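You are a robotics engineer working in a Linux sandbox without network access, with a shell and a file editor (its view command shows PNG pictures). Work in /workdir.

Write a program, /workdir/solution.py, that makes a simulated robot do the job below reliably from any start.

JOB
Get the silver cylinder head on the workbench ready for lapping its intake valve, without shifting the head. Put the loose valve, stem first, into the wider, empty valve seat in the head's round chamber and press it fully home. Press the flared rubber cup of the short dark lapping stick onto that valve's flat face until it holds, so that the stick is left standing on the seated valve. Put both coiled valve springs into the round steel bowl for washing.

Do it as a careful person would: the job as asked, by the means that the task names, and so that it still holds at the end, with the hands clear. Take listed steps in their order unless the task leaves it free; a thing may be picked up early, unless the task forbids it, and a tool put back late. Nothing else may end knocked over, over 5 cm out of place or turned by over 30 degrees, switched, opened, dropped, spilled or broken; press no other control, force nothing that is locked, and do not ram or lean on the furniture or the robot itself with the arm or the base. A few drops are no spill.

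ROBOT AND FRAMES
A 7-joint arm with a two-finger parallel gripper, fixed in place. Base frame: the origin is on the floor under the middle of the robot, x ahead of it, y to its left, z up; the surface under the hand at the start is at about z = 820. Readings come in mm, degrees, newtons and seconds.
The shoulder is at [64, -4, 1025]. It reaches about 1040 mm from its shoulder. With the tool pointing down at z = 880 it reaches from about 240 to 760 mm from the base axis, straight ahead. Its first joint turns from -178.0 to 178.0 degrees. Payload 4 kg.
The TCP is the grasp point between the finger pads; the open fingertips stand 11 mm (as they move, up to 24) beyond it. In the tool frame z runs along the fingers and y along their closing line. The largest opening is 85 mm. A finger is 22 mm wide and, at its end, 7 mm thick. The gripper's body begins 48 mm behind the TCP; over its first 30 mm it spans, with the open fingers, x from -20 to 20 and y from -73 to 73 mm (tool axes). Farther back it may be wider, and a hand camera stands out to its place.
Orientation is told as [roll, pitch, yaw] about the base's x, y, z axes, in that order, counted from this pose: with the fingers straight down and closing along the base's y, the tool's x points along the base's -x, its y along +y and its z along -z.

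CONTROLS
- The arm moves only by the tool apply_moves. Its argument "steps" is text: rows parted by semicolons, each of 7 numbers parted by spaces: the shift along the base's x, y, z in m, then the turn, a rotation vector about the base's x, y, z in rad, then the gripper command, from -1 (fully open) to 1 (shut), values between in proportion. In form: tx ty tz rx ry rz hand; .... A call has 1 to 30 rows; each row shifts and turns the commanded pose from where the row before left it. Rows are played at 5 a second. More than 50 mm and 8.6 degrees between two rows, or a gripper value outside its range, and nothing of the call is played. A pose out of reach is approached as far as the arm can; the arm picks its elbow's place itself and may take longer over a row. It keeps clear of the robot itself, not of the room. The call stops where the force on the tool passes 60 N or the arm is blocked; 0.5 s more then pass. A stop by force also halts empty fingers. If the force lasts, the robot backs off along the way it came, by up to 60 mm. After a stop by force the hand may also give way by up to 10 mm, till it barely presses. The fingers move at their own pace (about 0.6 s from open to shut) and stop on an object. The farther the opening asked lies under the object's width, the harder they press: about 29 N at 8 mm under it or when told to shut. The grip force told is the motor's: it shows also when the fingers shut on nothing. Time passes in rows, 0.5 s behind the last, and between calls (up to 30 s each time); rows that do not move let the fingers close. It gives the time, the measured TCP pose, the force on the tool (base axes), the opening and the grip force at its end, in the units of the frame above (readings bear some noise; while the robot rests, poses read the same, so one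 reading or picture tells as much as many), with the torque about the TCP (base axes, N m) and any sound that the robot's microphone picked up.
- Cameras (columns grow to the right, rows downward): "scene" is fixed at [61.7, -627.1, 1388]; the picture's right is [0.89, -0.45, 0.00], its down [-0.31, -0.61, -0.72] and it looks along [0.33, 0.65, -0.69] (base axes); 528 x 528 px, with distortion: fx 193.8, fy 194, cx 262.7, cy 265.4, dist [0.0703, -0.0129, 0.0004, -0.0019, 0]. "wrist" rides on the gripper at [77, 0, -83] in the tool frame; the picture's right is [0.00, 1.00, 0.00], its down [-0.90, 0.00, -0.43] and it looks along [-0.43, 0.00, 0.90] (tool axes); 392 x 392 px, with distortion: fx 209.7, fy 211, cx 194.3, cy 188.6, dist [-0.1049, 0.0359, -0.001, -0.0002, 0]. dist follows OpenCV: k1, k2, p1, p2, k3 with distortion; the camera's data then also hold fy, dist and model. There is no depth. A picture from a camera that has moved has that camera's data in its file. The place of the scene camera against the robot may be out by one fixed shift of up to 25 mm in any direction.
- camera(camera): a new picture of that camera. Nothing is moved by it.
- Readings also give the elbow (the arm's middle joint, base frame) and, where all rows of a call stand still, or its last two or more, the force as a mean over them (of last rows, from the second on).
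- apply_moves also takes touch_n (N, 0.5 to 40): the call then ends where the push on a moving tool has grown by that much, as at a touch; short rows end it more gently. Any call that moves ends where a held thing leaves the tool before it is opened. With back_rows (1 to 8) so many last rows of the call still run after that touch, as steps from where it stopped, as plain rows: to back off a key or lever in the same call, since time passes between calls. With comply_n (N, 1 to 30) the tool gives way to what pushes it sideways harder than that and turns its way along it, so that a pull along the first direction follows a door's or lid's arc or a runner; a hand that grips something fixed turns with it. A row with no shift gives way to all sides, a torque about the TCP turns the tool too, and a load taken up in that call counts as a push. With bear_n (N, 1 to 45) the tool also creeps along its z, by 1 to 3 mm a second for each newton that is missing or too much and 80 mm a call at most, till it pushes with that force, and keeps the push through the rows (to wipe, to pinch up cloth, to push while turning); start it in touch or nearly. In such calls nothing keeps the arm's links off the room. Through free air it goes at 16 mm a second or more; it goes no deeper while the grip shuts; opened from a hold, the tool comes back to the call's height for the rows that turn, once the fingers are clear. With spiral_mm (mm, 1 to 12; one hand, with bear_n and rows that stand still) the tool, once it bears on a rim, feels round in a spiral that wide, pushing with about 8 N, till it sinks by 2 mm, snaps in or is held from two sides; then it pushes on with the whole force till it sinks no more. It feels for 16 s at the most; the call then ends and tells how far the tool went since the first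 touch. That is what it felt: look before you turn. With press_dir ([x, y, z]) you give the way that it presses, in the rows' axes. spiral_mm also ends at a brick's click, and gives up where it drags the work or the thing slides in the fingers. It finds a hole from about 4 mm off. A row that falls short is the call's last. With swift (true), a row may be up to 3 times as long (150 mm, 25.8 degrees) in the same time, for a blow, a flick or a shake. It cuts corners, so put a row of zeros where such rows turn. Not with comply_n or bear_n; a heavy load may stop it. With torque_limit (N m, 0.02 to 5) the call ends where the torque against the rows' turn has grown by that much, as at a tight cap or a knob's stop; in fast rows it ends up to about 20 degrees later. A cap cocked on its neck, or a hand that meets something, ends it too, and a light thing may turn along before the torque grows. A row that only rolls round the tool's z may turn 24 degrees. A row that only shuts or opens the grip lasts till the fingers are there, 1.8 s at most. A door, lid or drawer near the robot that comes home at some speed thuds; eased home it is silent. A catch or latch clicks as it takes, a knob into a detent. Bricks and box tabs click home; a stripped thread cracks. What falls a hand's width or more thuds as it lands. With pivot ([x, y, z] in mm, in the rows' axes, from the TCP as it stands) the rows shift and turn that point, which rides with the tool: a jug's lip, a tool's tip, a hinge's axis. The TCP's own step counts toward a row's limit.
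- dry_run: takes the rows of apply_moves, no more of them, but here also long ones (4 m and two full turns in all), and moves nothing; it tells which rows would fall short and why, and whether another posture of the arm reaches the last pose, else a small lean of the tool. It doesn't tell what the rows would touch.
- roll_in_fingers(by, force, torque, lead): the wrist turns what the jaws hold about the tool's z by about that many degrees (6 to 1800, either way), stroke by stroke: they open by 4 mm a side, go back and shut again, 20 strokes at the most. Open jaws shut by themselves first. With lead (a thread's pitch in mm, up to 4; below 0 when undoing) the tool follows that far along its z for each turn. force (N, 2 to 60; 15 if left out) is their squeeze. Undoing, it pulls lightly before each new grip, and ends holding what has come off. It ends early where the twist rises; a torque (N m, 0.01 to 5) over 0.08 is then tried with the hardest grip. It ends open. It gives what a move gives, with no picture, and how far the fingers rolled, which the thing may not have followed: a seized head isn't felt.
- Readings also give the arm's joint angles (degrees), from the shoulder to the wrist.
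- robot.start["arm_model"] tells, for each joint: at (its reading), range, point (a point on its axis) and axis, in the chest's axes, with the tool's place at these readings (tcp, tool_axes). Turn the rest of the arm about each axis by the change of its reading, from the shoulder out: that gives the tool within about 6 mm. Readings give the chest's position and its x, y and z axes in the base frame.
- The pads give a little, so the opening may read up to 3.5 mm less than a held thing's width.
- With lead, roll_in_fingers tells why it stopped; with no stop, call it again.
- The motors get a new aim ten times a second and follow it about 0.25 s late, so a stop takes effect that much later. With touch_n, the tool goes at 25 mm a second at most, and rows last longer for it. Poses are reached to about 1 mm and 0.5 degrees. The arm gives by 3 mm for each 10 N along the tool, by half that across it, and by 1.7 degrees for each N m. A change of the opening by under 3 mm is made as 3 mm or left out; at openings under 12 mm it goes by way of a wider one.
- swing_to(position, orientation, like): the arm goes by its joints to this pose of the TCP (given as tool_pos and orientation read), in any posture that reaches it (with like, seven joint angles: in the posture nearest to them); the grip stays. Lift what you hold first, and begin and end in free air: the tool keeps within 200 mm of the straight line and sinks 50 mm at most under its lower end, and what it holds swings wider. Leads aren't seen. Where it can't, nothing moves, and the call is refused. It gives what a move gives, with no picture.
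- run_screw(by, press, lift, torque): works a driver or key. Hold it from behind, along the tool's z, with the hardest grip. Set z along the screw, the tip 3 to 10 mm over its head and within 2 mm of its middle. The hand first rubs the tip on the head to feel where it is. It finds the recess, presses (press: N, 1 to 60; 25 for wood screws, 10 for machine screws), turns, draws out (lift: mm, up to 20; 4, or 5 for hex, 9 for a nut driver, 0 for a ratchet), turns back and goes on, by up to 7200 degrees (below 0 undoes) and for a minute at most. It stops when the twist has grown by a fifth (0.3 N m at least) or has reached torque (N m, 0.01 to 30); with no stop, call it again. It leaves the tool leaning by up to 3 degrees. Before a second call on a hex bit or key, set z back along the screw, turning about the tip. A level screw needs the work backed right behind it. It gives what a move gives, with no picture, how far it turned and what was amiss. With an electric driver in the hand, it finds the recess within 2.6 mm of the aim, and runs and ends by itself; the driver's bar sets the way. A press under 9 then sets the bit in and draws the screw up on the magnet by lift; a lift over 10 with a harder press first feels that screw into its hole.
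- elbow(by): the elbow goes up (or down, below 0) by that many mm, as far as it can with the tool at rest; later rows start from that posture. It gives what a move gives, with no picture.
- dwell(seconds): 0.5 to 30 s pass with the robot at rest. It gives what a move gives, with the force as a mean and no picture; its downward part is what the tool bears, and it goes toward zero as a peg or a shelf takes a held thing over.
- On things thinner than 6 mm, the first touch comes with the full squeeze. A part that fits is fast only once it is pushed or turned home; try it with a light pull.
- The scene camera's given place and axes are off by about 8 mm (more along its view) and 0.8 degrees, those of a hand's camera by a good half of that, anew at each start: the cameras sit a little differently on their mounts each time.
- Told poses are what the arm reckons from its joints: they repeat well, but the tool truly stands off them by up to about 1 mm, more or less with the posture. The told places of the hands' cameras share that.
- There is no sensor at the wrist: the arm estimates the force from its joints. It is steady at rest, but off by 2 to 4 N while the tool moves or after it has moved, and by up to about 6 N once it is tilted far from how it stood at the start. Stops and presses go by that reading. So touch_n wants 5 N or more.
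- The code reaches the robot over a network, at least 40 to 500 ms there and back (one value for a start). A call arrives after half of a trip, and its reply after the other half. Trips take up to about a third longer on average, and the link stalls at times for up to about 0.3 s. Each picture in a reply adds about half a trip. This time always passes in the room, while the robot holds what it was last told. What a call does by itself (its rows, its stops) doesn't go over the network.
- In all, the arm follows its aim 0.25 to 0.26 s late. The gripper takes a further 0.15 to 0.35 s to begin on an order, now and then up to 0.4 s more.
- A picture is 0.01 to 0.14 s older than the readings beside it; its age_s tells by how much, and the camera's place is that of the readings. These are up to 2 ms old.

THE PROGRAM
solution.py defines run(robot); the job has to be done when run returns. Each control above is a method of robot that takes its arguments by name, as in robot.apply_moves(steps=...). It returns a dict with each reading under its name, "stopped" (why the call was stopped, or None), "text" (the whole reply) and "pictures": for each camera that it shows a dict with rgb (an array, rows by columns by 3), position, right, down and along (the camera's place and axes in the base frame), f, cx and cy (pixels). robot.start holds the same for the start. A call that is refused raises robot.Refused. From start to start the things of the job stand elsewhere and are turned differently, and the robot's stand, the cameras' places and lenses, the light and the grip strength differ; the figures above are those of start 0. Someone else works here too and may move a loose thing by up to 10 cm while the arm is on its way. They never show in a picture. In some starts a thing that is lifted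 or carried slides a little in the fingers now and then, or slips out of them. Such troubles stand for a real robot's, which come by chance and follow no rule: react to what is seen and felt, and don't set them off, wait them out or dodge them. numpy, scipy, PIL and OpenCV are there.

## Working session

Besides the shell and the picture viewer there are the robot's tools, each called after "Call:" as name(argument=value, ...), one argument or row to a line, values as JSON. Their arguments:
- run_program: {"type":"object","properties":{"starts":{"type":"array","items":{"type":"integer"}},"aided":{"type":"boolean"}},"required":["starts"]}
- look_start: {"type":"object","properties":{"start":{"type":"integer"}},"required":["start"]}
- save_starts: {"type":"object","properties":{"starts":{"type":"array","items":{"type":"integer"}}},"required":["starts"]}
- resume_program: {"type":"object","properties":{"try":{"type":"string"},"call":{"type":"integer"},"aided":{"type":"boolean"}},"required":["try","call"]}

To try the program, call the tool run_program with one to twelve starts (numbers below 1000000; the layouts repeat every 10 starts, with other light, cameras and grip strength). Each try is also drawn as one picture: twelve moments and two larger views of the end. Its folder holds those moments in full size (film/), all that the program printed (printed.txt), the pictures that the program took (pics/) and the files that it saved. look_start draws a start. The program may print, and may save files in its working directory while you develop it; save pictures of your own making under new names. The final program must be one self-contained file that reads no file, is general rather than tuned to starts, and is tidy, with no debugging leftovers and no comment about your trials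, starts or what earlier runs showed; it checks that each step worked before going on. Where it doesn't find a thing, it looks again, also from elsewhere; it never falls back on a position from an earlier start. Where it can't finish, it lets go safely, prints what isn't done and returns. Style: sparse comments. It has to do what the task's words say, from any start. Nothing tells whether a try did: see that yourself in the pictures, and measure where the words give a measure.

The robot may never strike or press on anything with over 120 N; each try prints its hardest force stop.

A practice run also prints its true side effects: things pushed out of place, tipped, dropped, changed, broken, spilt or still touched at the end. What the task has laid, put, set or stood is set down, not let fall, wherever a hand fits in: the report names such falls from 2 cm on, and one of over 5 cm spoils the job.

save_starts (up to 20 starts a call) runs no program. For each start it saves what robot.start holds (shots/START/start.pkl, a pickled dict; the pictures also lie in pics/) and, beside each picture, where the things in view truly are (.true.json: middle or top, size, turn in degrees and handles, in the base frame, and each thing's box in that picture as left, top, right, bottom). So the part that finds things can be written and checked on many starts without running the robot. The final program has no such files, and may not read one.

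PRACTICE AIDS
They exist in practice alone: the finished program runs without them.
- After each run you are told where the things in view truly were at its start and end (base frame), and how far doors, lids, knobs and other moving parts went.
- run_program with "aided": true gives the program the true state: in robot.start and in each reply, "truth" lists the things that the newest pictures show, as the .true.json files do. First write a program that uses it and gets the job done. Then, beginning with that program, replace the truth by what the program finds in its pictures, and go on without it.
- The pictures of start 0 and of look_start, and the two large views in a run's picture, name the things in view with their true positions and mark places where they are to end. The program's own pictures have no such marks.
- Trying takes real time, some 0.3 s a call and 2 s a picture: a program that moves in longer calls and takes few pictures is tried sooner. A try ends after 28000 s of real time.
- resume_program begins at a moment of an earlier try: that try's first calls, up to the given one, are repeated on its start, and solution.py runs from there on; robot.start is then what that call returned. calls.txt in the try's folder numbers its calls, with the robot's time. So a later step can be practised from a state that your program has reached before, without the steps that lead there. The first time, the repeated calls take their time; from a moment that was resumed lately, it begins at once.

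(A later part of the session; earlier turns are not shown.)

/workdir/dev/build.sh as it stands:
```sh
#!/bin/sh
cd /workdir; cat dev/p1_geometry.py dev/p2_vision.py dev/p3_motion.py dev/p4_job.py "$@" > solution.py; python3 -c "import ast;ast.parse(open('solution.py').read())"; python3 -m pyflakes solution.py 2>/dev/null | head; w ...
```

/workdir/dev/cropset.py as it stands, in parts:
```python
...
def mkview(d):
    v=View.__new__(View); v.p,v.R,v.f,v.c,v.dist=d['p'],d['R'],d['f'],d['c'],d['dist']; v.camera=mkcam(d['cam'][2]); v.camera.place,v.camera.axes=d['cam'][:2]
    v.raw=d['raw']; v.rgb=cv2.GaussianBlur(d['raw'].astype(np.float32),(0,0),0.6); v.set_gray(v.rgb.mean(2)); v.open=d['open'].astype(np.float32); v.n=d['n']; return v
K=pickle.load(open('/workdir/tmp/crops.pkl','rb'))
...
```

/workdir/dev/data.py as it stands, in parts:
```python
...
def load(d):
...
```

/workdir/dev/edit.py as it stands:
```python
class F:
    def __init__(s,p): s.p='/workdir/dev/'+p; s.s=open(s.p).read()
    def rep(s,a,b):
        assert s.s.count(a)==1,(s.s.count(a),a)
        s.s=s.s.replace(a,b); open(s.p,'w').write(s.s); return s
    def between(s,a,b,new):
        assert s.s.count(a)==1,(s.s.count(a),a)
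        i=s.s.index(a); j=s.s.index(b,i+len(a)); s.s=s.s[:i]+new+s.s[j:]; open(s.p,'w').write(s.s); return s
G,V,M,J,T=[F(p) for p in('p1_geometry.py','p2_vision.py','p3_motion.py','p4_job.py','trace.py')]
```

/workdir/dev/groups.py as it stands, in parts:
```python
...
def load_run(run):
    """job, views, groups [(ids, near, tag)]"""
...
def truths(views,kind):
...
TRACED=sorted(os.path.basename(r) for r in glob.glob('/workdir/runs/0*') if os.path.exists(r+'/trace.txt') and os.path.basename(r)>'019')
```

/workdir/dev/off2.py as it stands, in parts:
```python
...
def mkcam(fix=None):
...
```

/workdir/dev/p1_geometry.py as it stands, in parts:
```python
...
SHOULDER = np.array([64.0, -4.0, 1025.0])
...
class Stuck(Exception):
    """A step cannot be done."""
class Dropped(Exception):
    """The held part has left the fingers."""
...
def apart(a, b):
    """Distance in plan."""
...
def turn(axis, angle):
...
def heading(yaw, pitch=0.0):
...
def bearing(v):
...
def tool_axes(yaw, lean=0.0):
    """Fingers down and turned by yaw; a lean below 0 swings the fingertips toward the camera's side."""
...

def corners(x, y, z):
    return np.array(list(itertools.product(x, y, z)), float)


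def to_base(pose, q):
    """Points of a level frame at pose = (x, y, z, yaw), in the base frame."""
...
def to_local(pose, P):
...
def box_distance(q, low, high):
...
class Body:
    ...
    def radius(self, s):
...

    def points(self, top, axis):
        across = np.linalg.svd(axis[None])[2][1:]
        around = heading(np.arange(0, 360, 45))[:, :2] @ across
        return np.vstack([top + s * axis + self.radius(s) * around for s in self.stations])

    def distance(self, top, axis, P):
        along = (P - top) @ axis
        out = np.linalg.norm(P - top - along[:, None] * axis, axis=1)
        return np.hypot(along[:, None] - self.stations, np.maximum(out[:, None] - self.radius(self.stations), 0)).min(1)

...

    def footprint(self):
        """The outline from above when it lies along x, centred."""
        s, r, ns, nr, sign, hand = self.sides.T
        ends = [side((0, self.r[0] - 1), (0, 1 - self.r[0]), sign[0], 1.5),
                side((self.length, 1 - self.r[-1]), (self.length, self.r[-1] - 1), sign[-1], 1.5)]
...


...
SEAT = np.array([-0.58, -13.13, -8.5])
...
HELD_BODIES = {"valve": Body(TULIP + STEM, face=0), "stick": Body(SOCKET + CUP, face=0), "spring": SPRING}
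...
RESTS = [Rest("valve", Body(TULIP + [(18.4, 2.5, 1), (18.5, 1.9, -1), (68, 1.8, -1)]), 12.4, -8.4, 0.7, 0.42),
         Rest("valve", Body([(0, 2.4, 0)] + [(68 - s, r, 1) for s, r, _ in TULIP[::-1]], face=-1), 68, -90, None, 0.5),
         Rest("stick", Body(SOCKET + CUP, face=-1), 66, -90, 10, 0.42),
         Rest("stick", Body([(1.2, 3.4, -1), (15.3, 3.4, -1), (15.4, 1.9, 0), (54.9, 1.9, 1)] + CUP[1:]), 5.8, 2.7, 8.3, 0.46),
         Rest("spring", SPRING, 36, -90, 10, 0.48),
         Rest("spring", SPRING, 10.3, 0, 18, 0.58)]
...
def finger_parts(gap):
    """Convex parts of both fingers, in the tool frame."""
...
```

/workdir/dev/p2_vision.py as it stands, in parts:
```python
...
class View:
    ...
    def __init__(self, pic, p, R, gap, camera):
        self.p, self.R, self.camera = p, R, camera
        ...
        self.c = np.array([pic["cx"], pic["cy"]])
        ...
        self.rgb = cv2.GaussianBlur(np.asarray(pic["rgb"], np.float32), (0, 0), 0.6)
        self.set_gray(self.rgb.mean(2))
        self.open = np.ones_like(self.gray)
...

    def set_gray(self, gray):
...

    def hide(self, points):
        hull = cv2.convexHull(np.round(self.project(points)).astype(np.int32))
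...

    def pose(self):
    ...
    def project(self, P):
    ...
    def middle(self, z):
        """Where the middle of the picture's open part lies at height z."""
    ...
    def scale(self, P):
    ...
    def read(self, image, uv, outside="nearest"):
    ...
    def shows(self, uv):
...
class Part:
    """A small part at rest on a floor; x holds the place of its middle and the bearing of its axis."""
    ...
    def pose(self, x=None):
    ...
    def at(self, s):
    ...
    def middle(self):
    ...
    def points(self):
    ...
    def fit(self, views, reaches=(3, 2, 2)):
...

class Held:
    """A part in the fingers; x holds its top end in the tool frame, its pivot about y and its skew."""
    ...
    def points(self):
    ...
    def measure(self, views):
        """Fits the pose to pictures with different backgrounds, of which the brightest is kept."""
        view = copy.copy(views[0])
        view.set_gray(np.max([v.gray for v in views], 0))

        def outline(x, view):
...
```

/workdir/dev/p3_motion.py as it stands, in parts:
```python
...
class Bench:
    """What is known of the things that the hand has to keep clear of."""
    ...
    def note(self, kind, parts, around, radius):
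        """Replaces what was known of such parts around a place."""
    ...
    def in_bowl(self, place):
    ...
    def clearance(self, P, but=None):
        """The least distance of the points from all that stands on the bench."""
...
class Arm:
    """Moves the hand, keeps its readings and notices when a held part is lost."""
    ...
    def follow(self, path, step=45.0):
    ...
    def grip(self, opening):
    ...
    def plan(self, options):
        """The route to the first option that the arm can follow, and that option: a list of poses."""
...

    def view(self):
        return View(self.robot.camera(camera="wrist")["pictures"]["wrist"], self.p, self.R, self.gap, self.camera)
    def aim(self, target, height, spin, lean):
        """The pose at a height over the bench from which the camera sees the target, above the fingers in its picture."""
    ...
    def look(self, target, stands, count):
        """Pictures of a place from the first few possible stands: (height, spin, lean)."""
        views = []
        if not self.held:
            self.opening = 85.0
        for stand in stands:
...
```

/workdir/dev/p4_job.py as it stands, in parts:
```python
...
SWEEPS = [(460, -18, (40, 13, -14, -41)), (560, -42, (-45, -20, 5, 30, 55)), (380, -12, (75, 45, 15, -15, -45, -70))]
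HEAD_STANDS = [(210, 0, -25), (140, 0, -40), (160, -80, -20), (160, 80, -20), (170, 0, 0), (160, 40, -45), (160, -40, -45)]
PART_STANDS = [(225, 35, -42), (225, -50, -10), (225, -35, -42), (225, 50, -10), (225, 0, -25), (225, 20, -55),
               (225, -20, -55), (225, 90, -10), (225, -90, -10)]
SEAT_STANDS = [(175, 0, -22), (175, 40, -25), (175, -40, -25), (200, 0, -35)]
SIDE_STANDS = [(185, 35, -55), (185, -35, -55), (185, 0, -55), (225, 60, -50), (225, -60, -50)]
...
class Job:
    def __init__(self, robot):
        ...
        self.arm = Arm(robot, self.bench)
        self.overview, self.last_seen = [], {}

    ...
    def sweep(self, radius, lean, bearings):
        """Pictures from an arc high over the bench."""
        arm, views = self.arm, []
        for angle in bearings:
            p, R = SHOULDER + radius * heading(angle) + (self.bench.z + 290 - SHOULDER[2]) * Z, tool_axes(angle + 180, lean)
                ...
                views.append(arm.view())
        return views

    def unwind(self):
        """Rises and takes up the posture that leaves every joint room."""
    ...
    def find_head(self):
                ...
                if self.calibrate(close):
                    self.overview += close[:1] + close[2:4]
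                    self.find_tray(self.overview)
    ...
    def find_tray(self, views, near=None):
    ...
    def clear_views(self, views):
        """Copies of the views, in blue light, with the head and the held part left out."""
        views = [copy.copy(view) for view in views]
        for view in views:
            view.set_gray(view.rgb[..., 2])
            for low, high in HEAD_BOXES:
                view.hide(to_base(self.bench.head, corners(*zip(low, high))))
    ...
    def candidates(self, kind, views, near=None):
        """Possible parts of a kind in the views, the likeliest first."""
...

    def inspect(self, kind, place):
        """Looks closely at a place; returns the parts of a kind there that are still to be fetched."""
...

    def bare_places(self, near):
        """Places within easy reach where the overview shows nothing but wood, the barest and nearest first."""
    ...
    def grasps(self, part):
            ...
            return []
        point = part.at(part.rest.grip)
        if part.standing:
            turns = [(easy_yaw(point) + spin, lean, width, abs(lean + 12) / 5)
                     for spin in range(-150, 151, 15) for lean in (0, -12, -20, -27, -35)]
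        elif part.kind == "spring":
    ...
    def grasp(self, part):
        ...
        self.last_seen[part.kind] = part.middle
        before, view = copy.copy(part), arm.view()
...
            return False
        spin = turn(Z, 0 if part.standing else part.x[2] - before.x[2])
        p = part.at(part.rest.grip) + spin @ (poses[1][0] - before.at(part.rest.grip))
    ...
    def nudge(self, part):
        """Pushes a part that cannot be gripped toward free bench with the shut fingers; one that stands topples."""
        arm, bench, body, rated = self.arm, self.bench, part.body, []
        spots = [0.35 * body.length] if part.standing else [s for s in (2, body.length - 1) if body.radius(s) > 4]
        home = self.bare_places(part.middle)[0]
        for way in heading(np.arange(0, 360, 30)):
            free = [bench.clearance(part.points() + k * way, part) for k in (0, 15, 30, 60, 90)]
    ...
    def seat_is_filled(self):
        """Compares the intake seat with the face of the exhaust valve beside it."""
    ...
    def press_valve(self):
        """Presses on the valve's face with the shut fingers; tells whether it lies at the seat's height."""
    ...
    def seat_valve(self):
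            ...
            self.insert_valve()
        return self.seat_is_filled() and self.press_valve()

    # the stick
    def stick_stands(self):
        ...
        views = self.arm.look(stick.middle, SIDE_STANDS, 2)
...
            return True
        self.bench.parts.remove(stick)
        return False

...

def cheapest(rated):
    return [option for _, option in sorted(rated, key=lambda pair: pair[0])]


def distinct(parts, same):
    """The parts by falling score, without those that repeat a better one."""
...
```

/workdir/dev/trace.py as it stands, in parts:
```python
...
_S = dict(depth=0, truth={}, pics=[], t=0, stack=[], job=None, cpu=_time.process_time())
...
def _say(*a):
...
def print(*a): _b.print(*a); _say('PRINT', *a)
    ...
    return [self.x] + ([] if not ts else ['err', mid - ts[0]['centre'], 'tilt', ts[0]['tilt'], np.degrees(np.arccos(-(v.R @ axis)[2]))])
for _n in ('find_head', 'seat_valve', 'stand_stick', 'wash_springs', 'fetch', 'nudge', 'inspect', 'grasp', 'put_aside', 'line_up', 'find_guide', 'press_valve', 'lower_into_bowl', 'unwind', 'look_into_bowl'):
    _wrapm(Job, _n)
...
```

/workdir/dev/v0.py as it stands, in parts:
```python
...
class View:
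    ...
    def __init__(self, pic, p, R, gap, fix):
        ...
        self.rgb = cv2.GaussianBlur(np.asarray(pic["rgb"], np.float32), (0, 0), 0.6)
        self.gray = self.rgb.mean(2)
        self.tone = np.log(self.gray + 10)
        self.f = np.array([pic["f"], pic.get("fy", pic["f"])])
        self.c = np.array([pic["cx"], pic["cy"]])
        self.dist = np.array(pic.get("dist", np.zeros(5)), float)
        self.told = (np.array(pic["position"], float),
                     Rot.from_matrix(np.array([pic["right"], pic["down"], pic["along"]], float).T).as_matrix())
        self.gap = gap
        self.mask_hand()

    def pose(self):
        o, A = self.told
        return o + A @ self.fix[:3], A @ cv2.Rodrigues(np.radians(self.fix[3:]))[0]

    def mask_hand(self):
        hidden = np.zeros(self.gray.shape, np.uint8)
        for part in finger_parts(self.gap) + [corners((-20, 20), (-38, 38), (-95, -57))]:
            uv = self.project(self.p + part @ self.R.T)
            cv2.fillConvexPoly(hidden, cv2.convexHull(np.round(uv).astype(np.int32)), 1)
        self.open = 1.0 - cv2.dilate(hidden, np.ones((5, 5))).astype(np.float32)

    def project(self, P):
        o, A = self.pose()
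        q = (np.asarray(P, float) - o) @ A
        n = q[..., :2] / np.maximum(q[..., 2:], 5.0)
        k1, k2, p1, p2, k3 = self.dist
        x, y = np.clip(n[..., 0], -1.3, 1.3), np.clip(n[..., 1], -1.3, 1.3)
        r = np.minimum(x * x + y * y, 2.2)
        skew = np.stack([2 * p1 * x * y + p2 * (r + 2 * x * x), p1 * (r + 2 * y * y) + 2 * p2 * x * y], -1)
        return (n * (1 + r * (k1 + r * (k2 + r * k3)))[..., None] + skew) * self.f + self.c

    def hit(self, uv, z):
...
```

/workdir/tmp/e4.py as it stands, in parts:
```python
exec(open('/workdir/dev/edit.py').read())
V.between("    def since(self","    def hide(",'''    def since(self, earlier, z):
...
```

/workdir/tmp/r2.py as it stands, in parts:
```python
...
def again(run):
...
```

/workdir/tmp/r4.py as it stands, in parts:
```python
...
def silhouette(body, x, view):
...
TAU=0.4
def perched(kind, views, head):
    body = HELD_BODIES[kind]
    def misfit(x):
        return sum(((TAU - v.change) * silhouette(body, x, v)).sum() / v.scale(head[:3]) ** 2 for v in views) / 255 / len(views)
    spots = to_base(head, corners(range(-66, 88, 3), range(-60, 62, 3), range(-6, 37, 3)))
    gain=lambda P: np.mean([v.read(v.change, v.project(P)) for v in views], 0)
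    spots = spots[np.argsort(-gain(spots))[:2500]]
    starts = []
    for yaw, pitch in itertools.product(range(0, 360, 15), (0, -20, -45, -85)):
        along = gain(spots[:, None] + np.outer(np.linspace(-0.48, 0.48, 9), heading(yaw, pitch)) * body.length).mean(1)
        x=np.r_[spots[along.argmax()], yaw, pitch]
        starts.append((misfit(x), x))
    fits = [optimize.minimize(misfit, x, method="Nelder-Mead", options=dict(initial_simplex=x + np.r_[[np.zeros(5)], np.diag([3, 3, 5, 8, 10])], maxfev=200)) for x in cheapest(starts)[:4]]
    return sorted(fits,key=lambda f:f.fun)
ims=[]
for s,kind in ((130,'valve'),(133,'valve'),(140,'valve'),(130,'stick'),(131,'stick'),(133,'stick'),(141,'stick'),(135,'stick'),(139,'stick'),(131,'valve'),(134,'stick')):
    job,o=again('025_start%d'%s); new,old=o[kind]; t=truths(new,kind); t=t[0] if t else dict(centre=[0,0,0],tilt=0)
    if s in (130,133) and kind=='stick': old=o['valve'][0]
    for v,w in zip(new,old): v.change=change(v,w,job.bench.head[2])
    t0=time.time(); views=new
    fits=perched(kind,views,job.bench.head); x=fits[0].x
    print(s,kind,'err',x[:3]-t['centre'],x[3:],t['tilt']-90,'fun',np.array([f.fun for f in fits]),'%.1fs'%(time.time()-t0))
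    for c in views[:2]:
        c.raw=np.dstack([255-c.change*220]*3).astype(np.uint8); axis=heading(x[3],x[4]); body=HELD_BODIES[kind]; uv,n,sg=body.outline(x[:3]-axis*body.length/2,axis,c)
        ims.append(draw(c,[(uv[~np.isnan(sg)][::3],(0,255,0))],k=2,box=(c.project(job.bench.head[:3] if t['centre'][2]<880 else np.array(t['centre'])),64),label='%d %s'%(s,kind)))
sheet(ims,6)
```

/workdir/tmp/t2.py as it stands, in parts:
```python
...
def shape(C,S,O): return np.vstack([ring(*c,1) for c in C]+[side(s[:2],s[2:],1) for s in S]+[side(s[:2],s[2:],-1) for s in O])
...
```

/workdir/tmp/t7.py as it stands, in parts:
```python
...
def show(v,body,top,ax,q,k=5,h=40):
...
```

View /workdir/tmp/a.png

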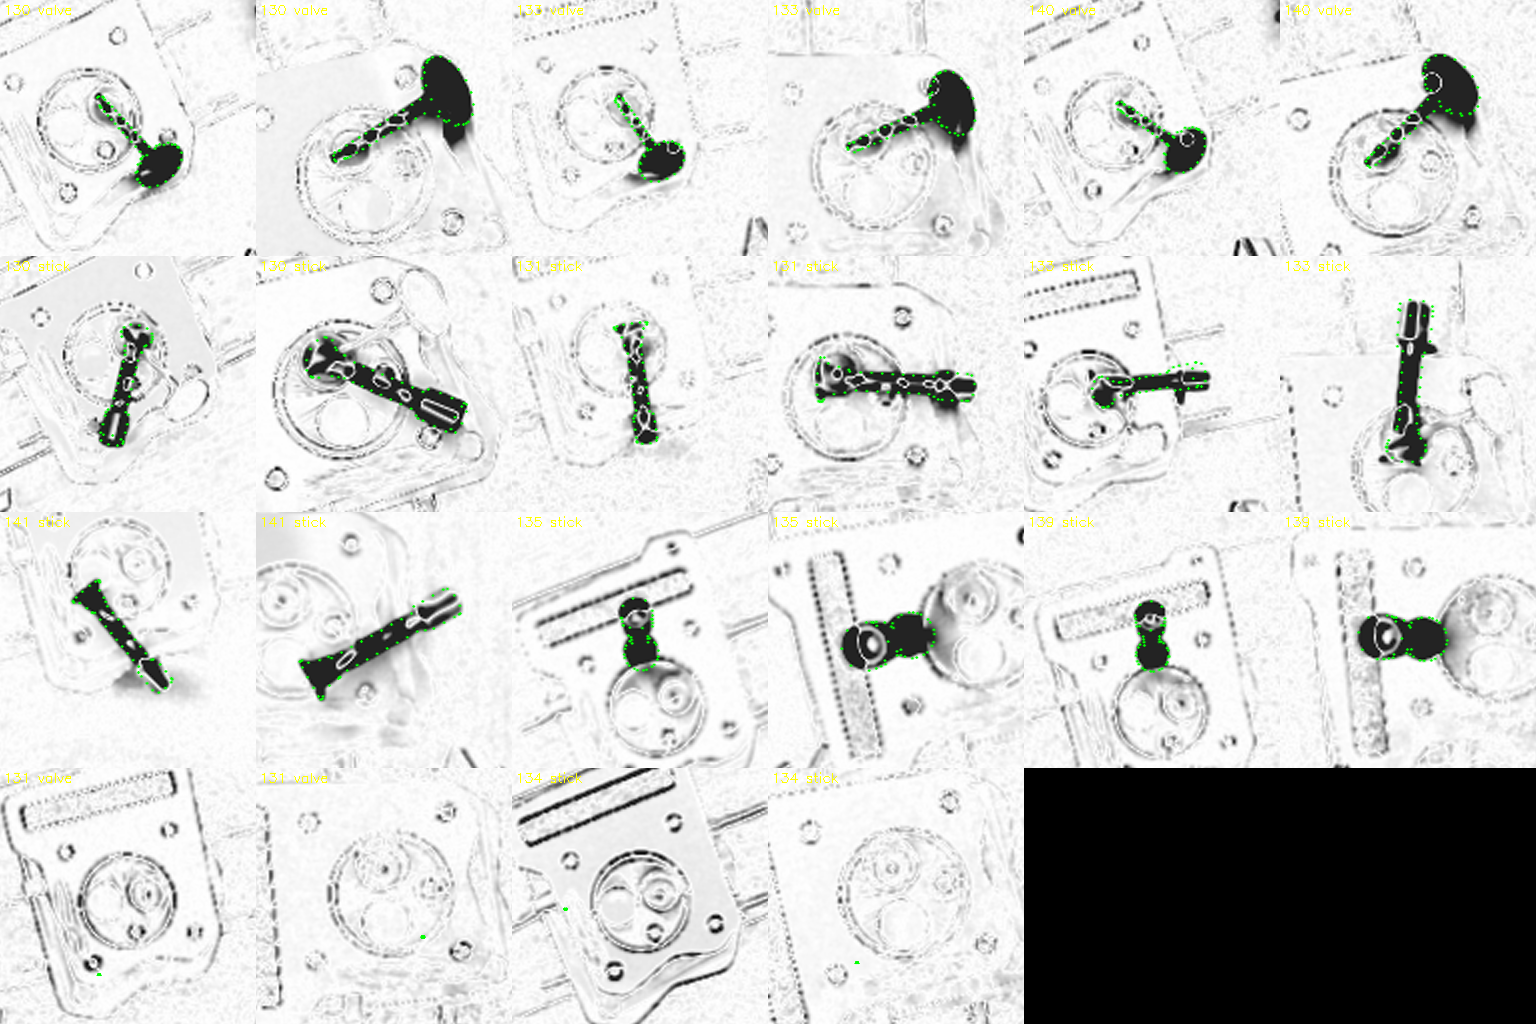

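```bash
cd /workdir; cat > tmp/r5.py <<'EOF'
exec(open('/workdir/dev/off3.py').read())
arm=Arm.__new__(Arm); arm.camera=mkcam(); arm.bench=b=Bench([0,0,3000]); arm.held=None; arm.opening=85
for st in HEAD_STANDS+SEAT_STANDS+SIDE_STANDS+[(175,0,-45),(175,0,-50),(180,0,0),(175,80,-20),(175,70,-45)]:
    tgt=np.array([534,-185,910.]); p,R=arm.aim(tgt,*st); P=arm.points(p,R); eye=p+R@arm.camera.place
    d=[box_distance(to_local(np.r_[tgt,y],P),(-64,-57,0),(86,60,66)).min() for y in range(0,360,30)]
    near=P[np.hypot(*(P-tgt)[:,:2].T)<100]
    print(st,'clear %.0f'%min(d),'lowest',(P[:,2].min()-820).round(),'eye',(turn(Z,-bearing(tgt-SHOULDER))@(eye-tgt)).round())
EOF
python3 tmp/r5.py
```

```text
(210, 0, -25) clear 39 lowest 195.0 eye [-21.  -0. 228.]
(140, 0, -40) clear -23 lowest 124.0 eye [-60.  -0. 163.]
(160, -80, -20) clear -10 lowest 146.0 eye [ -0.   1. 174.]
(160, 80, -20) clear -10 lowest 146.0 eye [ -0.  -1. 174.]
(170, 0, 0) clear 3 lowest 159.0 eye [ 59.   0. 163.]
(160, 40, -45) clear -4 lowest 144.0 eye [-66. -55. 183.]
(160, -40, -45) clear -9 lowest 144.0 eye [-66.  55. 183.]
(175, 0, -22) clear 4 lowest 160.0 eye [ -7.  -0. 191.]
(175, 40, -25) clear 4 lowest 160.0 eye [-13. -11. 193.]
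(175, -40, -25) clear 4 lowest 160.0 eye [-13.  11. 193.]
(200, 0, -35) clear 28 lowest 184.0 eye [-60.   0. 222.]
(185, 35, -55) clear 25 lowest 170.0 eye [-119.  -83.  206.]
(185, -35, -55) clear 27 lowest 170.0 eye [-119.   83.  206.]
(185, 0, -55) clear 27 lowest 170.0 eye [-145.   -0.  206.]
(225, 60, -50) clear 62 lowest 209.0 eye [ -72. -125.  247.]
(225, -60, -50) clear 62 lowest 209.0 eye [-72. 125. 247.]
(175, 0, -45) clear 3 lowest 159.0 eye [-93.  -0. 198.]
(175, 0, -50) clear 6 lowest 159.0 eye [-115.   -0.  197.]
(180, 0, 0) clear 13 lowest 169.0 eye [ 62.  -0. 173.]
(175, 80, -20) clear 5 lowest 161.0 eye [ -0.  -1. 189.]
(175, 70, -45) clear 4 lowest 159.0 eye [-32. -88. 198.]
```

```bash
cd /workdir; python3 - <<'EOF'
import json,glob
for s in (0,1,3):
    seen={}
    for f in glob.glob('shots/%d/**/*.true.json'%s,recursive=True)+glob.glob('shots/%d/*.true.json'%s):
        d=json.load(open(f)); d=d if isinstance(d,list) else d.get('things',d)
        for t in d: seen[t['name']]=t
    print(s,[(k,[round(a) for a in t.get('centre',t.get('top',[]))],t.get('size'),t.get('yaw')) for k,t in seen.items() if max(t.get('size',[0]))>170 or 'bottle' in k])
EOF
```

```text
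0 [('cylinder head', [534, -235, 865], [152.0, 175.0, 90.0], -180.0), ('wire brush', [492, 9, 828], [259.0, 52.0, 17.0], 70.0), ('oil can', [280, 50, 913], [186.0, 78.0, 186.0], -110.0)]
1 [('cylinder head', [544, 282, 865], [152.0, 175.0, 90.0], -135.0), ('oil can', [163, 304, 913], [186.0, 78.0, 186.0], -65.0)]
3 [('oil can', [198, 340, 913], [186.0, 78.0, 186.0], -65.0), ('cylinder head', [579, 317, 865], [152.0, 175.0, 90.0], -135.0)]
```

View /workdir/runs/024_start108/film.png

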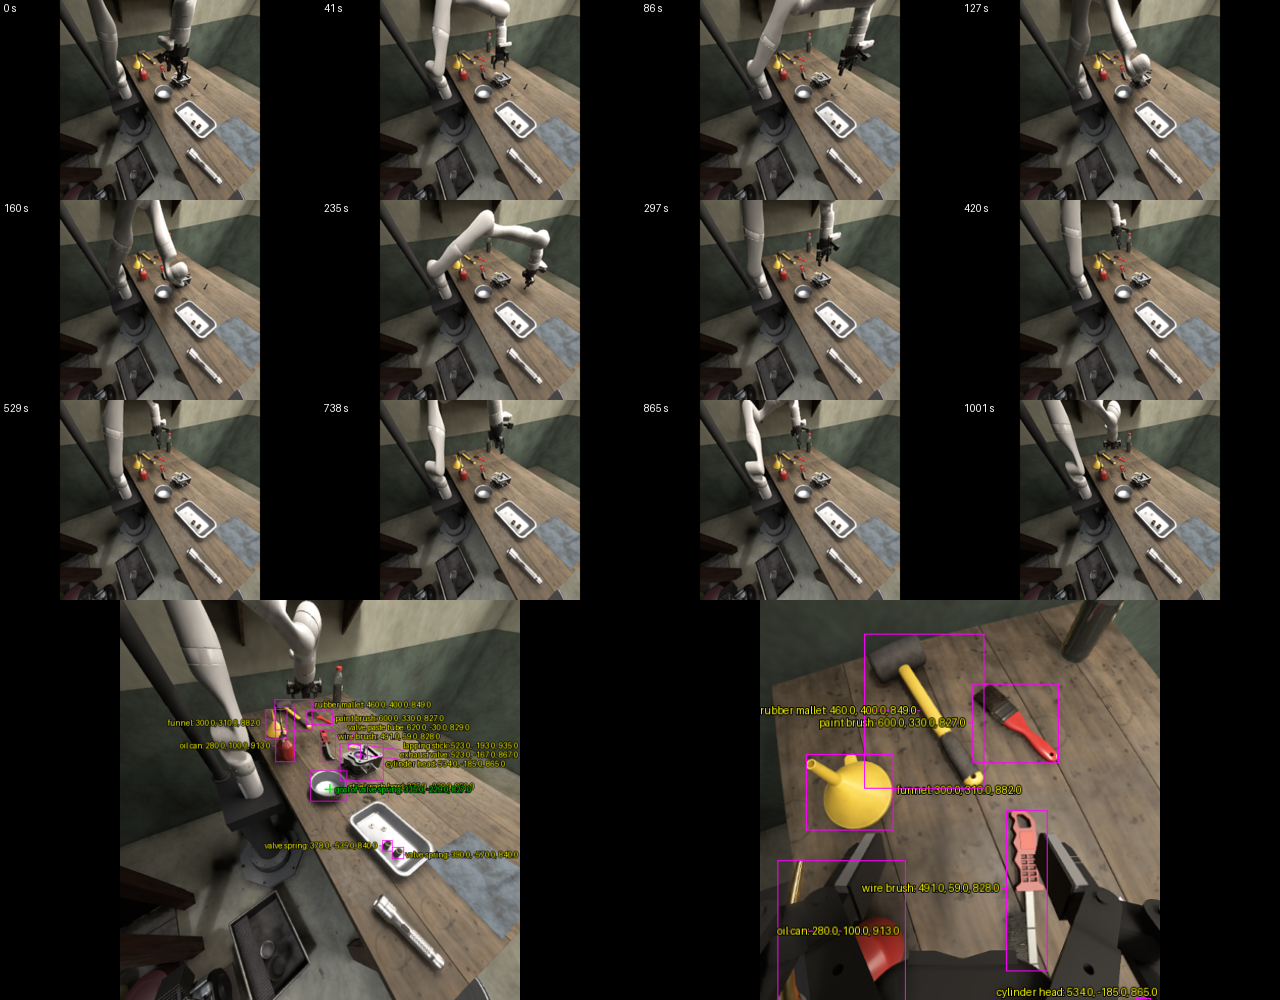

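```bash
cd /workdir; ls *.md dev/*.md; grep -n -i "shelf\|1322" -r *.md dev/*.md | cut -c1-500; grep -l "leant" runs/*/trace.txt runs/*/printed.txt 2>/dev/null; grep -h "leant" runs/*/trace.txt | cut -c1-200; python3 - <<'EOF'
import json,glob
seen={}
for f in glob.glob('/workdir/shots/8/**/*.json',recursive=True)+glob.glob('/workdir/pics/*8*.true.json'):
    print(f)
L=json.load(open('/workdir/runs/024_start108/log.json'))
for e in L:
    for t in e['truth'] or []: seen[t['name']]=t
for k,t in seen.items(): print(k,t.get('centre'),t.get('size'),t.get('yaw'))
EOF
```

```text
runs/021_start44/trace.txt
runs/021_start45/trace.txt
runs/024_start108/trace.txt
 510.8    !! [340.60, -423.20, 941.90] [1.00, 3.30, 0.80] 85.30 [the forearm leant on something, up to 23 N, stops so far: 1, stopped in row 5: the arm was blocked; the commanded pose is now the measu
 860.1    !! [555.20, 389.30, 969.80] [1.10, -0.40, 0.40] 84.80 [the wrist leant on something, up to 30 N, stops so far: 1, stopped in row 15: the arm was blocked; the commanded pose is now the measur
 675.3    !! [562.10, 285.00, 1066.20] [3.20, 2.60, 2.40] 31.50 [the wrist leant on something, up to 40 N, stops so far: 1, stopped in row 8: the arm was blocked; the commanded pose is now the measure
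/workdir/shots/8/pics/000_wrist.true.json
/workdir/shots/8/pics/000_wrist.json
/workdir/shots/8/pics/000_scene.json
/workdir/shots/8/pics/000_scene.true.json
intake valve [523.0, -193.0, 868.0] [25.0, 25.0, 68.0] 29.0
valve spring [378.0, -535.0, 840.0] [22.0, 22.0, 36.0] 130.0
steel wash bowl [335.0, -229.0, 850.0] [146.0, 142.0, 60.0] -90.0
funnel [300.0, 310.0, 882.0] [135.0, 115.0, 125.0] 90.0
rubber mallet [460.0, 400.0, 849.0] [319.0, 101.0, 58.0] 100.0
paint brush [600.0, 330.0, 827.0] [187.0, 43.0, 14.0] 110.0
oil can [280.0, 100.0, 913.0] [186.0, 78.0, 186.0] -110.0
wire brush [491.0, 59.0, 828.0] [259.0, 52.0, 17.0] 70.0
valve paste tube [620.0, -30.0, 829.0] [19.0, 39.0, 62.0] 115.0
tube cap [628.0, -59.0, 830.0] [15.0, 14.0, 9.0] 115.0
exhaust valve [523.0, -167.0, 867.0] [21.0, 21.0, 68.0] -180.0
cylinder head [534.0, -185.0, 865.0] [152.0, 175.0, 90.0] -180.0
lapping stick [523.0, -193.0, 935.0] [18.0, 18.0, 66.0] 96.0
spring retainer [420.0, -480.0, 826.0] [19.0, 19.0, 7.0] 90.0
steel valve tray [400.0, -510.0, 842.0] [240.0, 160.0, 45.0] 96.0
intake valve guide None [6.0, 6.0] -180.0
torch [270.0, -720.0, 842.0] [167.0, 44.0, 44.0] 105.0
cotton rag [572.0, -726.0, 821.0] None None
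left workbench drawer [754.0, -417.0, 670.0] None None
labelled petrol bottle [800.0, 450.0, 921.0] [62.0, 59.0, 202.0] 90.0
bottle cap [800.0, 450.0, 1019.0] [34.0, 33.0, 14.0] 90.0ls: cannot access 'dev/*.md': No such file or directory
grep: dev/*.md: No such file or directory
```

```bash
cd /workdir; cat > tmp/e5.py <<'EOF'
exec(open('/workdir/dev/edit.py').read())
G.rep('''    def footprint(self):''','''    def silhouette(self, top, axis, view):
        rims = view.project(self.rings(top, axis, self.s))
        mask = np.zeros(view.gray.shape, np.uint8)
        for pair in zip(rims, rims[1:]):
            cv2.fillConvexPoly(mask, cv2.convexHull(np.int32(8 * np.vstack(pair))), 255, cv2.LINE_AA, 3)
        return mask / 255

    def footprint(self):''')
G.between("    def points(self, top, axis):","    def distance(",'''    def rings(self, top, axis, stations):
        around = heading(np.arange(0, 360, 30))[:, :2] @ np.linalg.svd(axis[None])[2][1:]
        return top + stations[:, None, None] * axis + self.radius(stations)[:, None, None] * around

    def points(self, top, axis):
        return self.rings(top, axis, self.stations).reshape(-1, 3)

''')
G.rep('''def corners(x, y, z):''','''def cheapest(rated):
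    return [option for _, option in sorted(rated, key=lambda pair: pair[0])]


def corners(x, y, z):''')
J.between("def cheapest(rated):","def distinct","")
V.between("        self.set_gray(self.rgb.mean(2))","    def hide(",'''        self.gray = self.rgb.mean(2)
        self.tone, self.open = np.log(self.gray + 10), np.ones_like(self.gray)
        for part in finger_parts(gap) + [corners((-20, 20), (-38, 38), (-95, -57))]:
            self.hide(p + part @ R.T)

    def shaded(self, gray):
        view = copy.copy(self)
        view.gray, view.tone = gray, np.log(gray + 10)
        return view

    def blue(self):
        """A copy in which rust and oil do not shine."""
        return self.shaded(self.rgb[..., 2])

    def steel(self):
        """A copy in which bare steel is light and wood is dark."""
        rgb = cv2.GaussianBlur(self.rgb, (0, 0), 0.7) + 10
        return self.shaded(100 * (rgb[..., 2] / rgb[..., 0]) ** 2 * (rgb.mean(2) / 100) ** 0.3)

    def since(self, earlier, z):
        """A copy whose gray, from 0 to 1, tells what has changed since an earlier picture from the same pose."""
        plane = self.middle(z) + corners((-120, 120), (-120, 120), (0,))
        warp = cv2.getPerspectiveTransform(*(view.project(plane).astype(np.float32) for view in (earlier, self)))
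        before = cv2.warpPerspective(earlier.tone, warp, self.tone.shape[::-1], borderMode=cv2.BORDER_REPLICATE)
        change = np.abs(self.tone - before - np.median(self.tone - before)) - 0.6 * np.hypot(*np.gradient(before))
        return self.shaded(np.clip(change / 0.3, 0, 1))

    def keep_changed(self):
        self.open = self.open * ndimage.maximum_filter(ndimage.uniform_filter(self.gray, 3) > 0.45, 11)

''')
V.rep('''        view = copy.copy(views[0])
        view.set_gray(np.max([v.gray for v in views], 0))
''','''        view = views[0].shaded(np.max([v.gray for v in views], 0))
''')
V.rep('''class Held:''','''def perched(kind, views, head):
    """The part of a kind that has turned up on the head, in whatever pose, from views of what has changed."""
    body = HELD_BODIES[kind]
    costs = [(0.42 - view.gray) * view.open / view.scale(head[:3]) ** 2 / len(views) for view in views]

    def misfit(x):
        axis = heading(x[3], x[4])
        return sum((cost * body.silhouette(x[:3] - axis * body.length / 2, axis, view)).sum() for cost, view in zip(costs, views))

    def change(P):
        return sum(view.read(view.gray, view.project(P)) for view in views)

    spots, starts = to_base(head, corners(range(-66, 88, 3), range(-60, 62, 3), range(-6, 37, 3))), []
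    spots = spots[np.argsort(-change(spots))[:2000]]
    for yaw, pitch in itertools.product(range(0, 360, 15), (0, -20, -45, -85)):
        line = np.outer(np.linspace(-0.48, 0.48, 9) * body.length, heading(yaw, pitch))
        x = np.r_[spots[change(spots[:, None] + line).sum(1).argmax()], yaw, pitch]
        starts.append((misfit(x), x))
    simplex = np.diag([3, 3, 5, 8, 10], -1)[:, :5]
    fits = [optimize.minimize(misfit, x, method="Nelder-Mead", options={"initial_simplex": x + simplex, "maxfev": 200})
            for x in cheapest(starts)[:4] if misfit(x) < 0]
    for x in cheapest((fit.fun, fit.x) for fit in fits if fit.fun < -100 and fit.x[2] > head[2] - 12):
        pitch = x[4] if x[4] > -75 else -90
        rest = min((r for r in RESTS if r.kind == kind and r.grip), key=lambda r: abs(r.pitch - pitch))
        rise = x[2] - heading(0, pitch)[2] * body.length / 2 - head[2]
        return [Part(rest._replace(body=body, pitch=pitch, rise=rise - 1), x[[0, 1, 3]], head[2] + 1)]
    return []


class Held:''')
M.rep('''    def view(self):''','''    def visit(self, p, R, room=16):
        """Goes to a pose if it leaves that much room and can be reached; tells whether it did."""
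        path = self.bench.clearance(self.points(p, R)) > room and self.plan([[(p, R)]])[0]
        if path:
            self.follow(path)
        return bool(path)

    def view(self):''')
M.between('''        """Pictures of a place from the first few''','\0' if False else '        return views','''        """Pictures of a place from the first few possible stands: (height, spin, lean)."""
        if not self.held:
            self.opening = 85.0
''')
M.rep('''        return views''','''        return list(itertools.islice((self.view() for stand in stands if self.visit(*self.aim(target, *stand))), count))''')
J.between("        arm, views = self.arm, []\n        for angle in bearings:","    def unwind",'''        middle = np.r_[SHOULDER[:2], self.bench.z + 290]
        return [self.arm.view() for angle in bearings
                if self.arm.visit(middle + radius * heading(angle), tool_axes(angle + 180, lean), 60)]

''')
J.rep("self.overview += close[:1] + close[2:4]","self.overview += close[:1] + self.arm.look(bench.head[:3], SIDE_STANDS, 2)")
J.rep('''        views = [copy.copy(view) for view in views]
        for view in views:
            view.set_gray(view.rgb[..., 2])
''','''        views = [view.blue() for view in views]
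        for view in views:
''')
J.between("    def inspect(self, kind, place):","    def bare_places",'''    def inspect(self, kind, place, again=True):
        """Looks closely at a place; returns the parts of a kind there that are still to be fetched."""
        bench, place = self.bench, np.r_[place[:2], self.bench.z + 20]
        views = self.clear_views(self.arm.look(place, PART_STANDS, 2))
        if bench.tray is None or apart(place, bench.tray) < 200:
            self.find_tray(views, place)
        parts = [part for part in self.candidates(kind, views, place) if part.score > 0][:2 if kind == "spring" else 1]
        bench.note(kind, parts, place, 120 if kind == "spring" else np.inf)
        parts = [part for part in parts if self.wanted(part)]
        if again and parts and apart(parts[0].middle, place) > 70:
            return self.inspect(kind, parts[0].middle, False)
        return parts

    def wanted(self, part):
        return part.kind != "spring" or not self.bench.in_bowl(part.middle)

    def follow_up(self, kind, views):
        """Inspects the likeliest places that wide views show."""
        parts = [part for part in self.candidates(kind, self.clear_views(views)) if part.score > -0.15 and self.wanted(part)]
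        return (self.inspect(kind, part.middle) for part in parts[:2])

    def on_head(self, kind, changes):
        bench = self.bench
        views = [copy.copy(view) for view in changes if view.shows(view.project(bench.head[None, :3]))]
        for view, part in itertools.product(views, self.fitted):
            view.hide(part)
        parts = perched(kind, views, bench.head) if len(views) > 1 else []
        bench.note(kind, parts, bench.head, 100)
        return parts

    def searches(self, kind):
        """What ever wider searches turn up: where it last was, where the overview has changed, and all over."""
        if kind in self.last_seen:
            yield self.inspect(kind, self.last_seen[kind])
            changes = [self.arm.view().since(old, self.bench.head[2]) for old in self.overview if self.arm.visit(old.p, old.R)]
            yield self.on_head(kind, changes)
            for view in changes:
                view.keep_changed()
            yield from self.follow_up(kind, changes)
        yield from self.follow_up(kind, self.overview)
        for sweep in SWEEPS:
            yield from self.follow_up(kind, self.sweep(*sweep))

    def find(self, kind):
        parts = next(filter(None, self.searches(kind)), None)
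        if parts is None:
            raise Stuck(f"the {kind} is not to be found")
        return parts

''')
J.rep("self.overview, self.last_seen = [], {}","self.overview, self.last_seen, self.fitted = [], {}, []")
J.rep('''        before, view = copy.copy(part), arm.view()
        if part.fit([view], (5, 3, 2, 2)) < -0.25 or apart(part.middle, before.middle) > 6:
            return False
''','''        before = copy.copy(part)
        if part.floor < self.bench.head[2]:
            if part.fit([arm.view().blue()], (5, 3, 2, 2)) < -0.25 or apart(part.middle, before.middle) > 6:
                return False
''')
J.rep('''        point = part.at(part.rest.grip)
        if part.standing:''','''        point = part.at(part.rest.grip)
        if point[2] < part.floor + 1:
            return []
        if part.standing:''')
J.rep('''        arm, bench, body, rated = self.arm, self.bench, part.body, []
''','''        arm, bench, body, rated = self.arm, self.bench, part.body, []
        if part.floor > bench.head[2]:
            raise Stuck(f"the {part.kind} lies on the head where it cannot be gripped")
''')
J.rep('''        return self.seat_is_filled() and self.press_valve()
''','''        if not (self.seat_is_filled() and self.press_valve()):
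            return False
        self.fitted.append(to_base(self.bench.head, SEAT + 13 * heading(np.arange(0, 360, 30))))
        return True
''')
J.rep('''        if stick.fit(views) > -0.15 and apart(stick.middle, seat) < 5:
            return True
''','''        if stick.fit(views) > -0.15 and apart(stick.middle, seat) < 5:
            self.fitted.append(stick.points())
            return True
''')
T.rep("'fetch', 'nudge', 'inspect',","'fetch', 'nudge', 'inspect', 'on_head',")
EOF
python3 tmp/e5.py; sed -i 's/v.set_gray(v.rgb.mean(2));/v.gray=v.rgb.mean(2); v.tone=np.log(v.gray+10);/' dev/cropset.py
cat > tmp/r6.py <<'EOF'
__name__='x'
exec(open('/workdir/tmp/r2.py').read())
for s,kind in ((130,'valve'),(133,'valve'),(140,'valve'),(130,'stick'),(131,'stick'),(133,'stick'),(141,'stick'),(135,'stick'),(139,'stick'),(131,'valve'),(134,'stick')):
    job,o=again('025_start%d'%s); new,old=o[kind]; t=truths(new,kind); t=t[0] if t else dict(centre=[0,0,0],tilt=0)
    if s in (130,133) and kind=='stick': old=o['valve'][0]
    ps=perched(kind,[v.since(w,job.bench.head[2]) for v,w in zip(new,old)],job.bench.head)
    print(s,kind,[(p.middle-t['centre'],p.rest.pitch,t['tilt']-90) for p in ps])
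# stick_stands on earlier runs
out=[]
for run in TRACED:
    if not '021'<run<'025': continue
    job,Vs,g=load_run(run); vs=[v for v in Vs.values() if v.tag.endswith('stick_stands')][:2]
    if not vs: continue
    seat=to_base(np.array(vs[0].e['head']),SEAT); r=[]
    for ws in (vs,[v.blue() for v in vs],[v for v in Vs.values() if v.tag.endswith('seat_is_filled')][-1:]+[Vs[7]]):
        st=Part(RESTS[2],[*seat[:2],0],seat[2]); r.append(st.fit(ws))
    out.append(r)
print(np.sort(np.array(out),0).T)
EOF
python3 tmp/r6.py
```

```text
130 valve []
133 valve [(array([-0.51,  0.3 ,  0.15]), np.float64(-49.511079977668246), -48)]
140 valve [(array([ 0.15,  0.77, -0.27]), np.float64(-51.96398625616818), -49)]
130 stick [(array([-0.77,  1.46, -0.55]), np.float64(-30.296136612494756), -20)]
131 stick [(array([-0.85, -0.64,  2.14]), np.float64(8.90572647768358), -11)]
133 stick [(array([-0.42, -1.16, -5.93]), np.float64(-36.63417900870764), 0)]
141 stick [(array([-0.62,  0.3 , -2.75]), np.float64(-0.09428143403008539), 1)]
135 stick [(array([-0.69, -0.19,  8.6 ]), -90, -90)]
139 stick [(array([-0.44, -0.83,  6.52]), -90, -90)]
131 valve []
134 stick []
[[ 0.01  0.02  0.06  0.06  0.07  0.08  0.1   0.11  0.14  0.14  0.15  0.15  0.16  0.17  0.18  0.18  0.18  0.2   0.21  0.23  0.23  0.25  0.25  0.27]
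 [ 0.02  0.02  0.05  0.06  0.07  0.08  0.1   0.11  0.15  0.15  0.15  0.16  0.17  0.18  0.19  0.19  0.19  0.21  0.22  0.24  0.24  0.25  0.26  0.28]
 [-0.56 -0.56 -0.56 -0.55 -0.55 -0.55 -0.54 -0.54 -0.54 -0.53 -0.52 -0.52 -0.52 -0.51 -0.51 -0.51 -0.51 -0.51 -0.5  -0.5  -0.5  -0.5  -0.5  -0.47]]
```

```bash
cd /workdir; cat > tmp/r7.py <<'EOF'
__name__='x'
exec(open('/workdir/tmp/r2.py').read())
_m=optimize.minimize
def mm(f,x,**k):
    r=_m(f,x,**k); print('   start',to_local(job.bench.head,x[:3]),x[3:],'%.0f'%f(x),'->',to_local(job.bench.head,r.x[:3]),r.x[3:],'%.0f'%r.fun); return r
optimize.minimize=mm
for s,kind in ((130,'valve'),(133,'valve'),(140,'valve')):
    job,o=again('025_start%d'%s); new,old=o[kind]; t=truths(new,kind)[0]; print(to_local(job.bench.head,np.array(t['centre'])))
    ps=perched(kind,[v.since(w,job.bench.head[2]) for v,w in zip(new,old)],job.bench.head)
EOF
python3 tmp/r7.py
```

```text
[-15.69 -16.65  -2.96]
   start [-39. -21.  -6.] [315. -85.] -119 -> [-33.72 -23.72 -38.84] [358.55 -72.23] -219
   start [-36. -21.   0.] [345. -85.] -113 -> [-26.21 -20.5  -25.2 ] [366.2  -61.94] -241
   start [-39. -21.  -6.] [330. -85.] -112 -> [-33.82 -23.54 -37.56] [355.61 -73.31] -218
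   start [-39. -21.  -3.] [300. -85.] -110 -> [-37.64 -25.16 -39.72] [336.44 -80.  ] -211
[-14.05 -16.57  -4.48]
   start [-15. -18.  -6.] [ 60. -45.] -189 -> [-14.2  -16.    -4.33] [ 59.5  -49.51] -249
   start [-33. -21.   3.] [315. -85.] -159 -> [-31.09 -24.56 -27.5 ] [390.42 -79.74] -221
   start [-33. -21.   3.] [330. -85.] -153 -> [-34.27 -25.65 -26.04] [348.2  -83.95] -217
   start [-33. -21.   3.] [345. -85.] -149 -> [-32.7  -24.68 -25.85] [376.65 -82.84] -218
[-14.68 -17.99  -4.11]
   start [-33. -27.  -3.] [285. -85.] -154 -> [-30.92 -27.25 -19.94] [320.13 -85.44] -218
   start [-33. -27.  -3.] [300. -85.] -145 -> [-30.67 -27.35 -18.56] [309.59 -85.57] -218
   start [-18. -18.  -6.] [ 30. -45.] -144 -> [-14.54 -17.22  -4.38] [ 24.5  -51.96] -259
   start [-33. -27.  -3.] [315. -85.] -134 -> [-29.88 -27.27 -21.47] [335.81 -83.38] -220
```

```bash
cd /workdir; cat > tmp/e6.py <<'EOF'
exec(open('/workdir/dev/edit.py').read())
V.between("    spots, starts = to_base(head","    for x in cheapest((fit.fun",'''    spots, fits = to_base(head, corners(range(-66, 88, 3), range(-60, 62, 3), range(-6, 37, 3))), []
    spots, simplex = spots[np.argsort(-change(spots))[:2000]], np.diag([3, 3, 5, 8, 10], -1)[:, :5]
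    for pitch in (0, -20, -45, -85):
        starts = []
        for yaw in range(0, 360, 10):
            line = np.outer(np.linspace(-0.48, 0.48, 9) * body.length, heading(yaw, pitch))
            starts.append(np.r_[spots[change(spots[:, None] + line).sum(1).argmax()], yaw, pitch])
        fits += [optimize.minimize(misfit, x, method="Nelder-Mead", options={"initial_simplex": x + simplex, "maxfev": 200})
                 for x in sorted(starts, key=misfit)[:2] if misfit(x) < 0]
''')
J.rep("if stick.fit(views) > -0.15 and","if stick.fit(views) > -0.2 and")
EOF
python3 tmp/e6.py; sed -i '/^# stick_stands/,$d' tmp/r6.py; time python3 tmp/r6.py
cat > dev/ondrop.py <<'EOF'


# ======== development: parts are let fall over the head on purpose, to practise the recovery
_S['limit'] = 150
_line_up = Job.line_up
def _line_up2(self, spot):
    arm = self.arm
    if 'rng' not in _S: _S['rng'] = np.random.default_rng(int(self.robot.start['pictures']['wrist']['rgb'].astype(np.int64).sum())); _S['todo'] = dict(valve=1, stick=1)
    p, R = _line_up(self, spot); kind = arm.held.part.kind
    if _S['todo'][kind]:
        _S['todo'][kind] -= 1
        t = _S['rng'].uniform(0.75 if kind == 'valve' else 0, 1.1)
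        arm.follow([(arm.p + t * (np.r_[p[:2], arm.p[2]] - arm.p), arm.R)])
        arm.grip(arm.gap + 8); _say('LET FALL', kind, arm.p); arm.grip(0)
        raise Dropped(kind)
    return p, R
Job.line_up = _line_up2
EOF
dev/build.sh dev/trace.py dev/ondrop.py
```

```text
130 valve [(array([-0.59,  0.73, -1.56]), np.float64(-44.99674720169888), -43)]
133 valve [(array([-0.51,  0.3 ,  0.15]), np.float64(-49.511079977668246), -48)]
140 valve [(array([ 0.15,  0.77, -0.27]), np.float64(-51.96398625616818), -49)]
130 stick [(array([-0.11,  1.25,  3.13]), np.float64(-31.36219037413603), -20)]
131 stick [(array([-1.73, -2.09, -5.13]), np.float64(-37.898246472100354), -11)]
133 stick [(array([-1.18,  0.01, -0.42]), np.float64(-41.996945139977456), 0)]
141 stick [(array([-0.61,  0.3 , -2.75]), np.float64(-0.06830230349421146), 1)]
135 stick [(array([-0.69, -0.19,  8.6 ]), -90, -90)]
139 stick [(array([-0.57, -0.88,  7.78]), -90, -90)]
131 valve []
134 stick []
1446 solution.py
real	1m9.952s
user	1m9.878s
sys	0m0.300s
```

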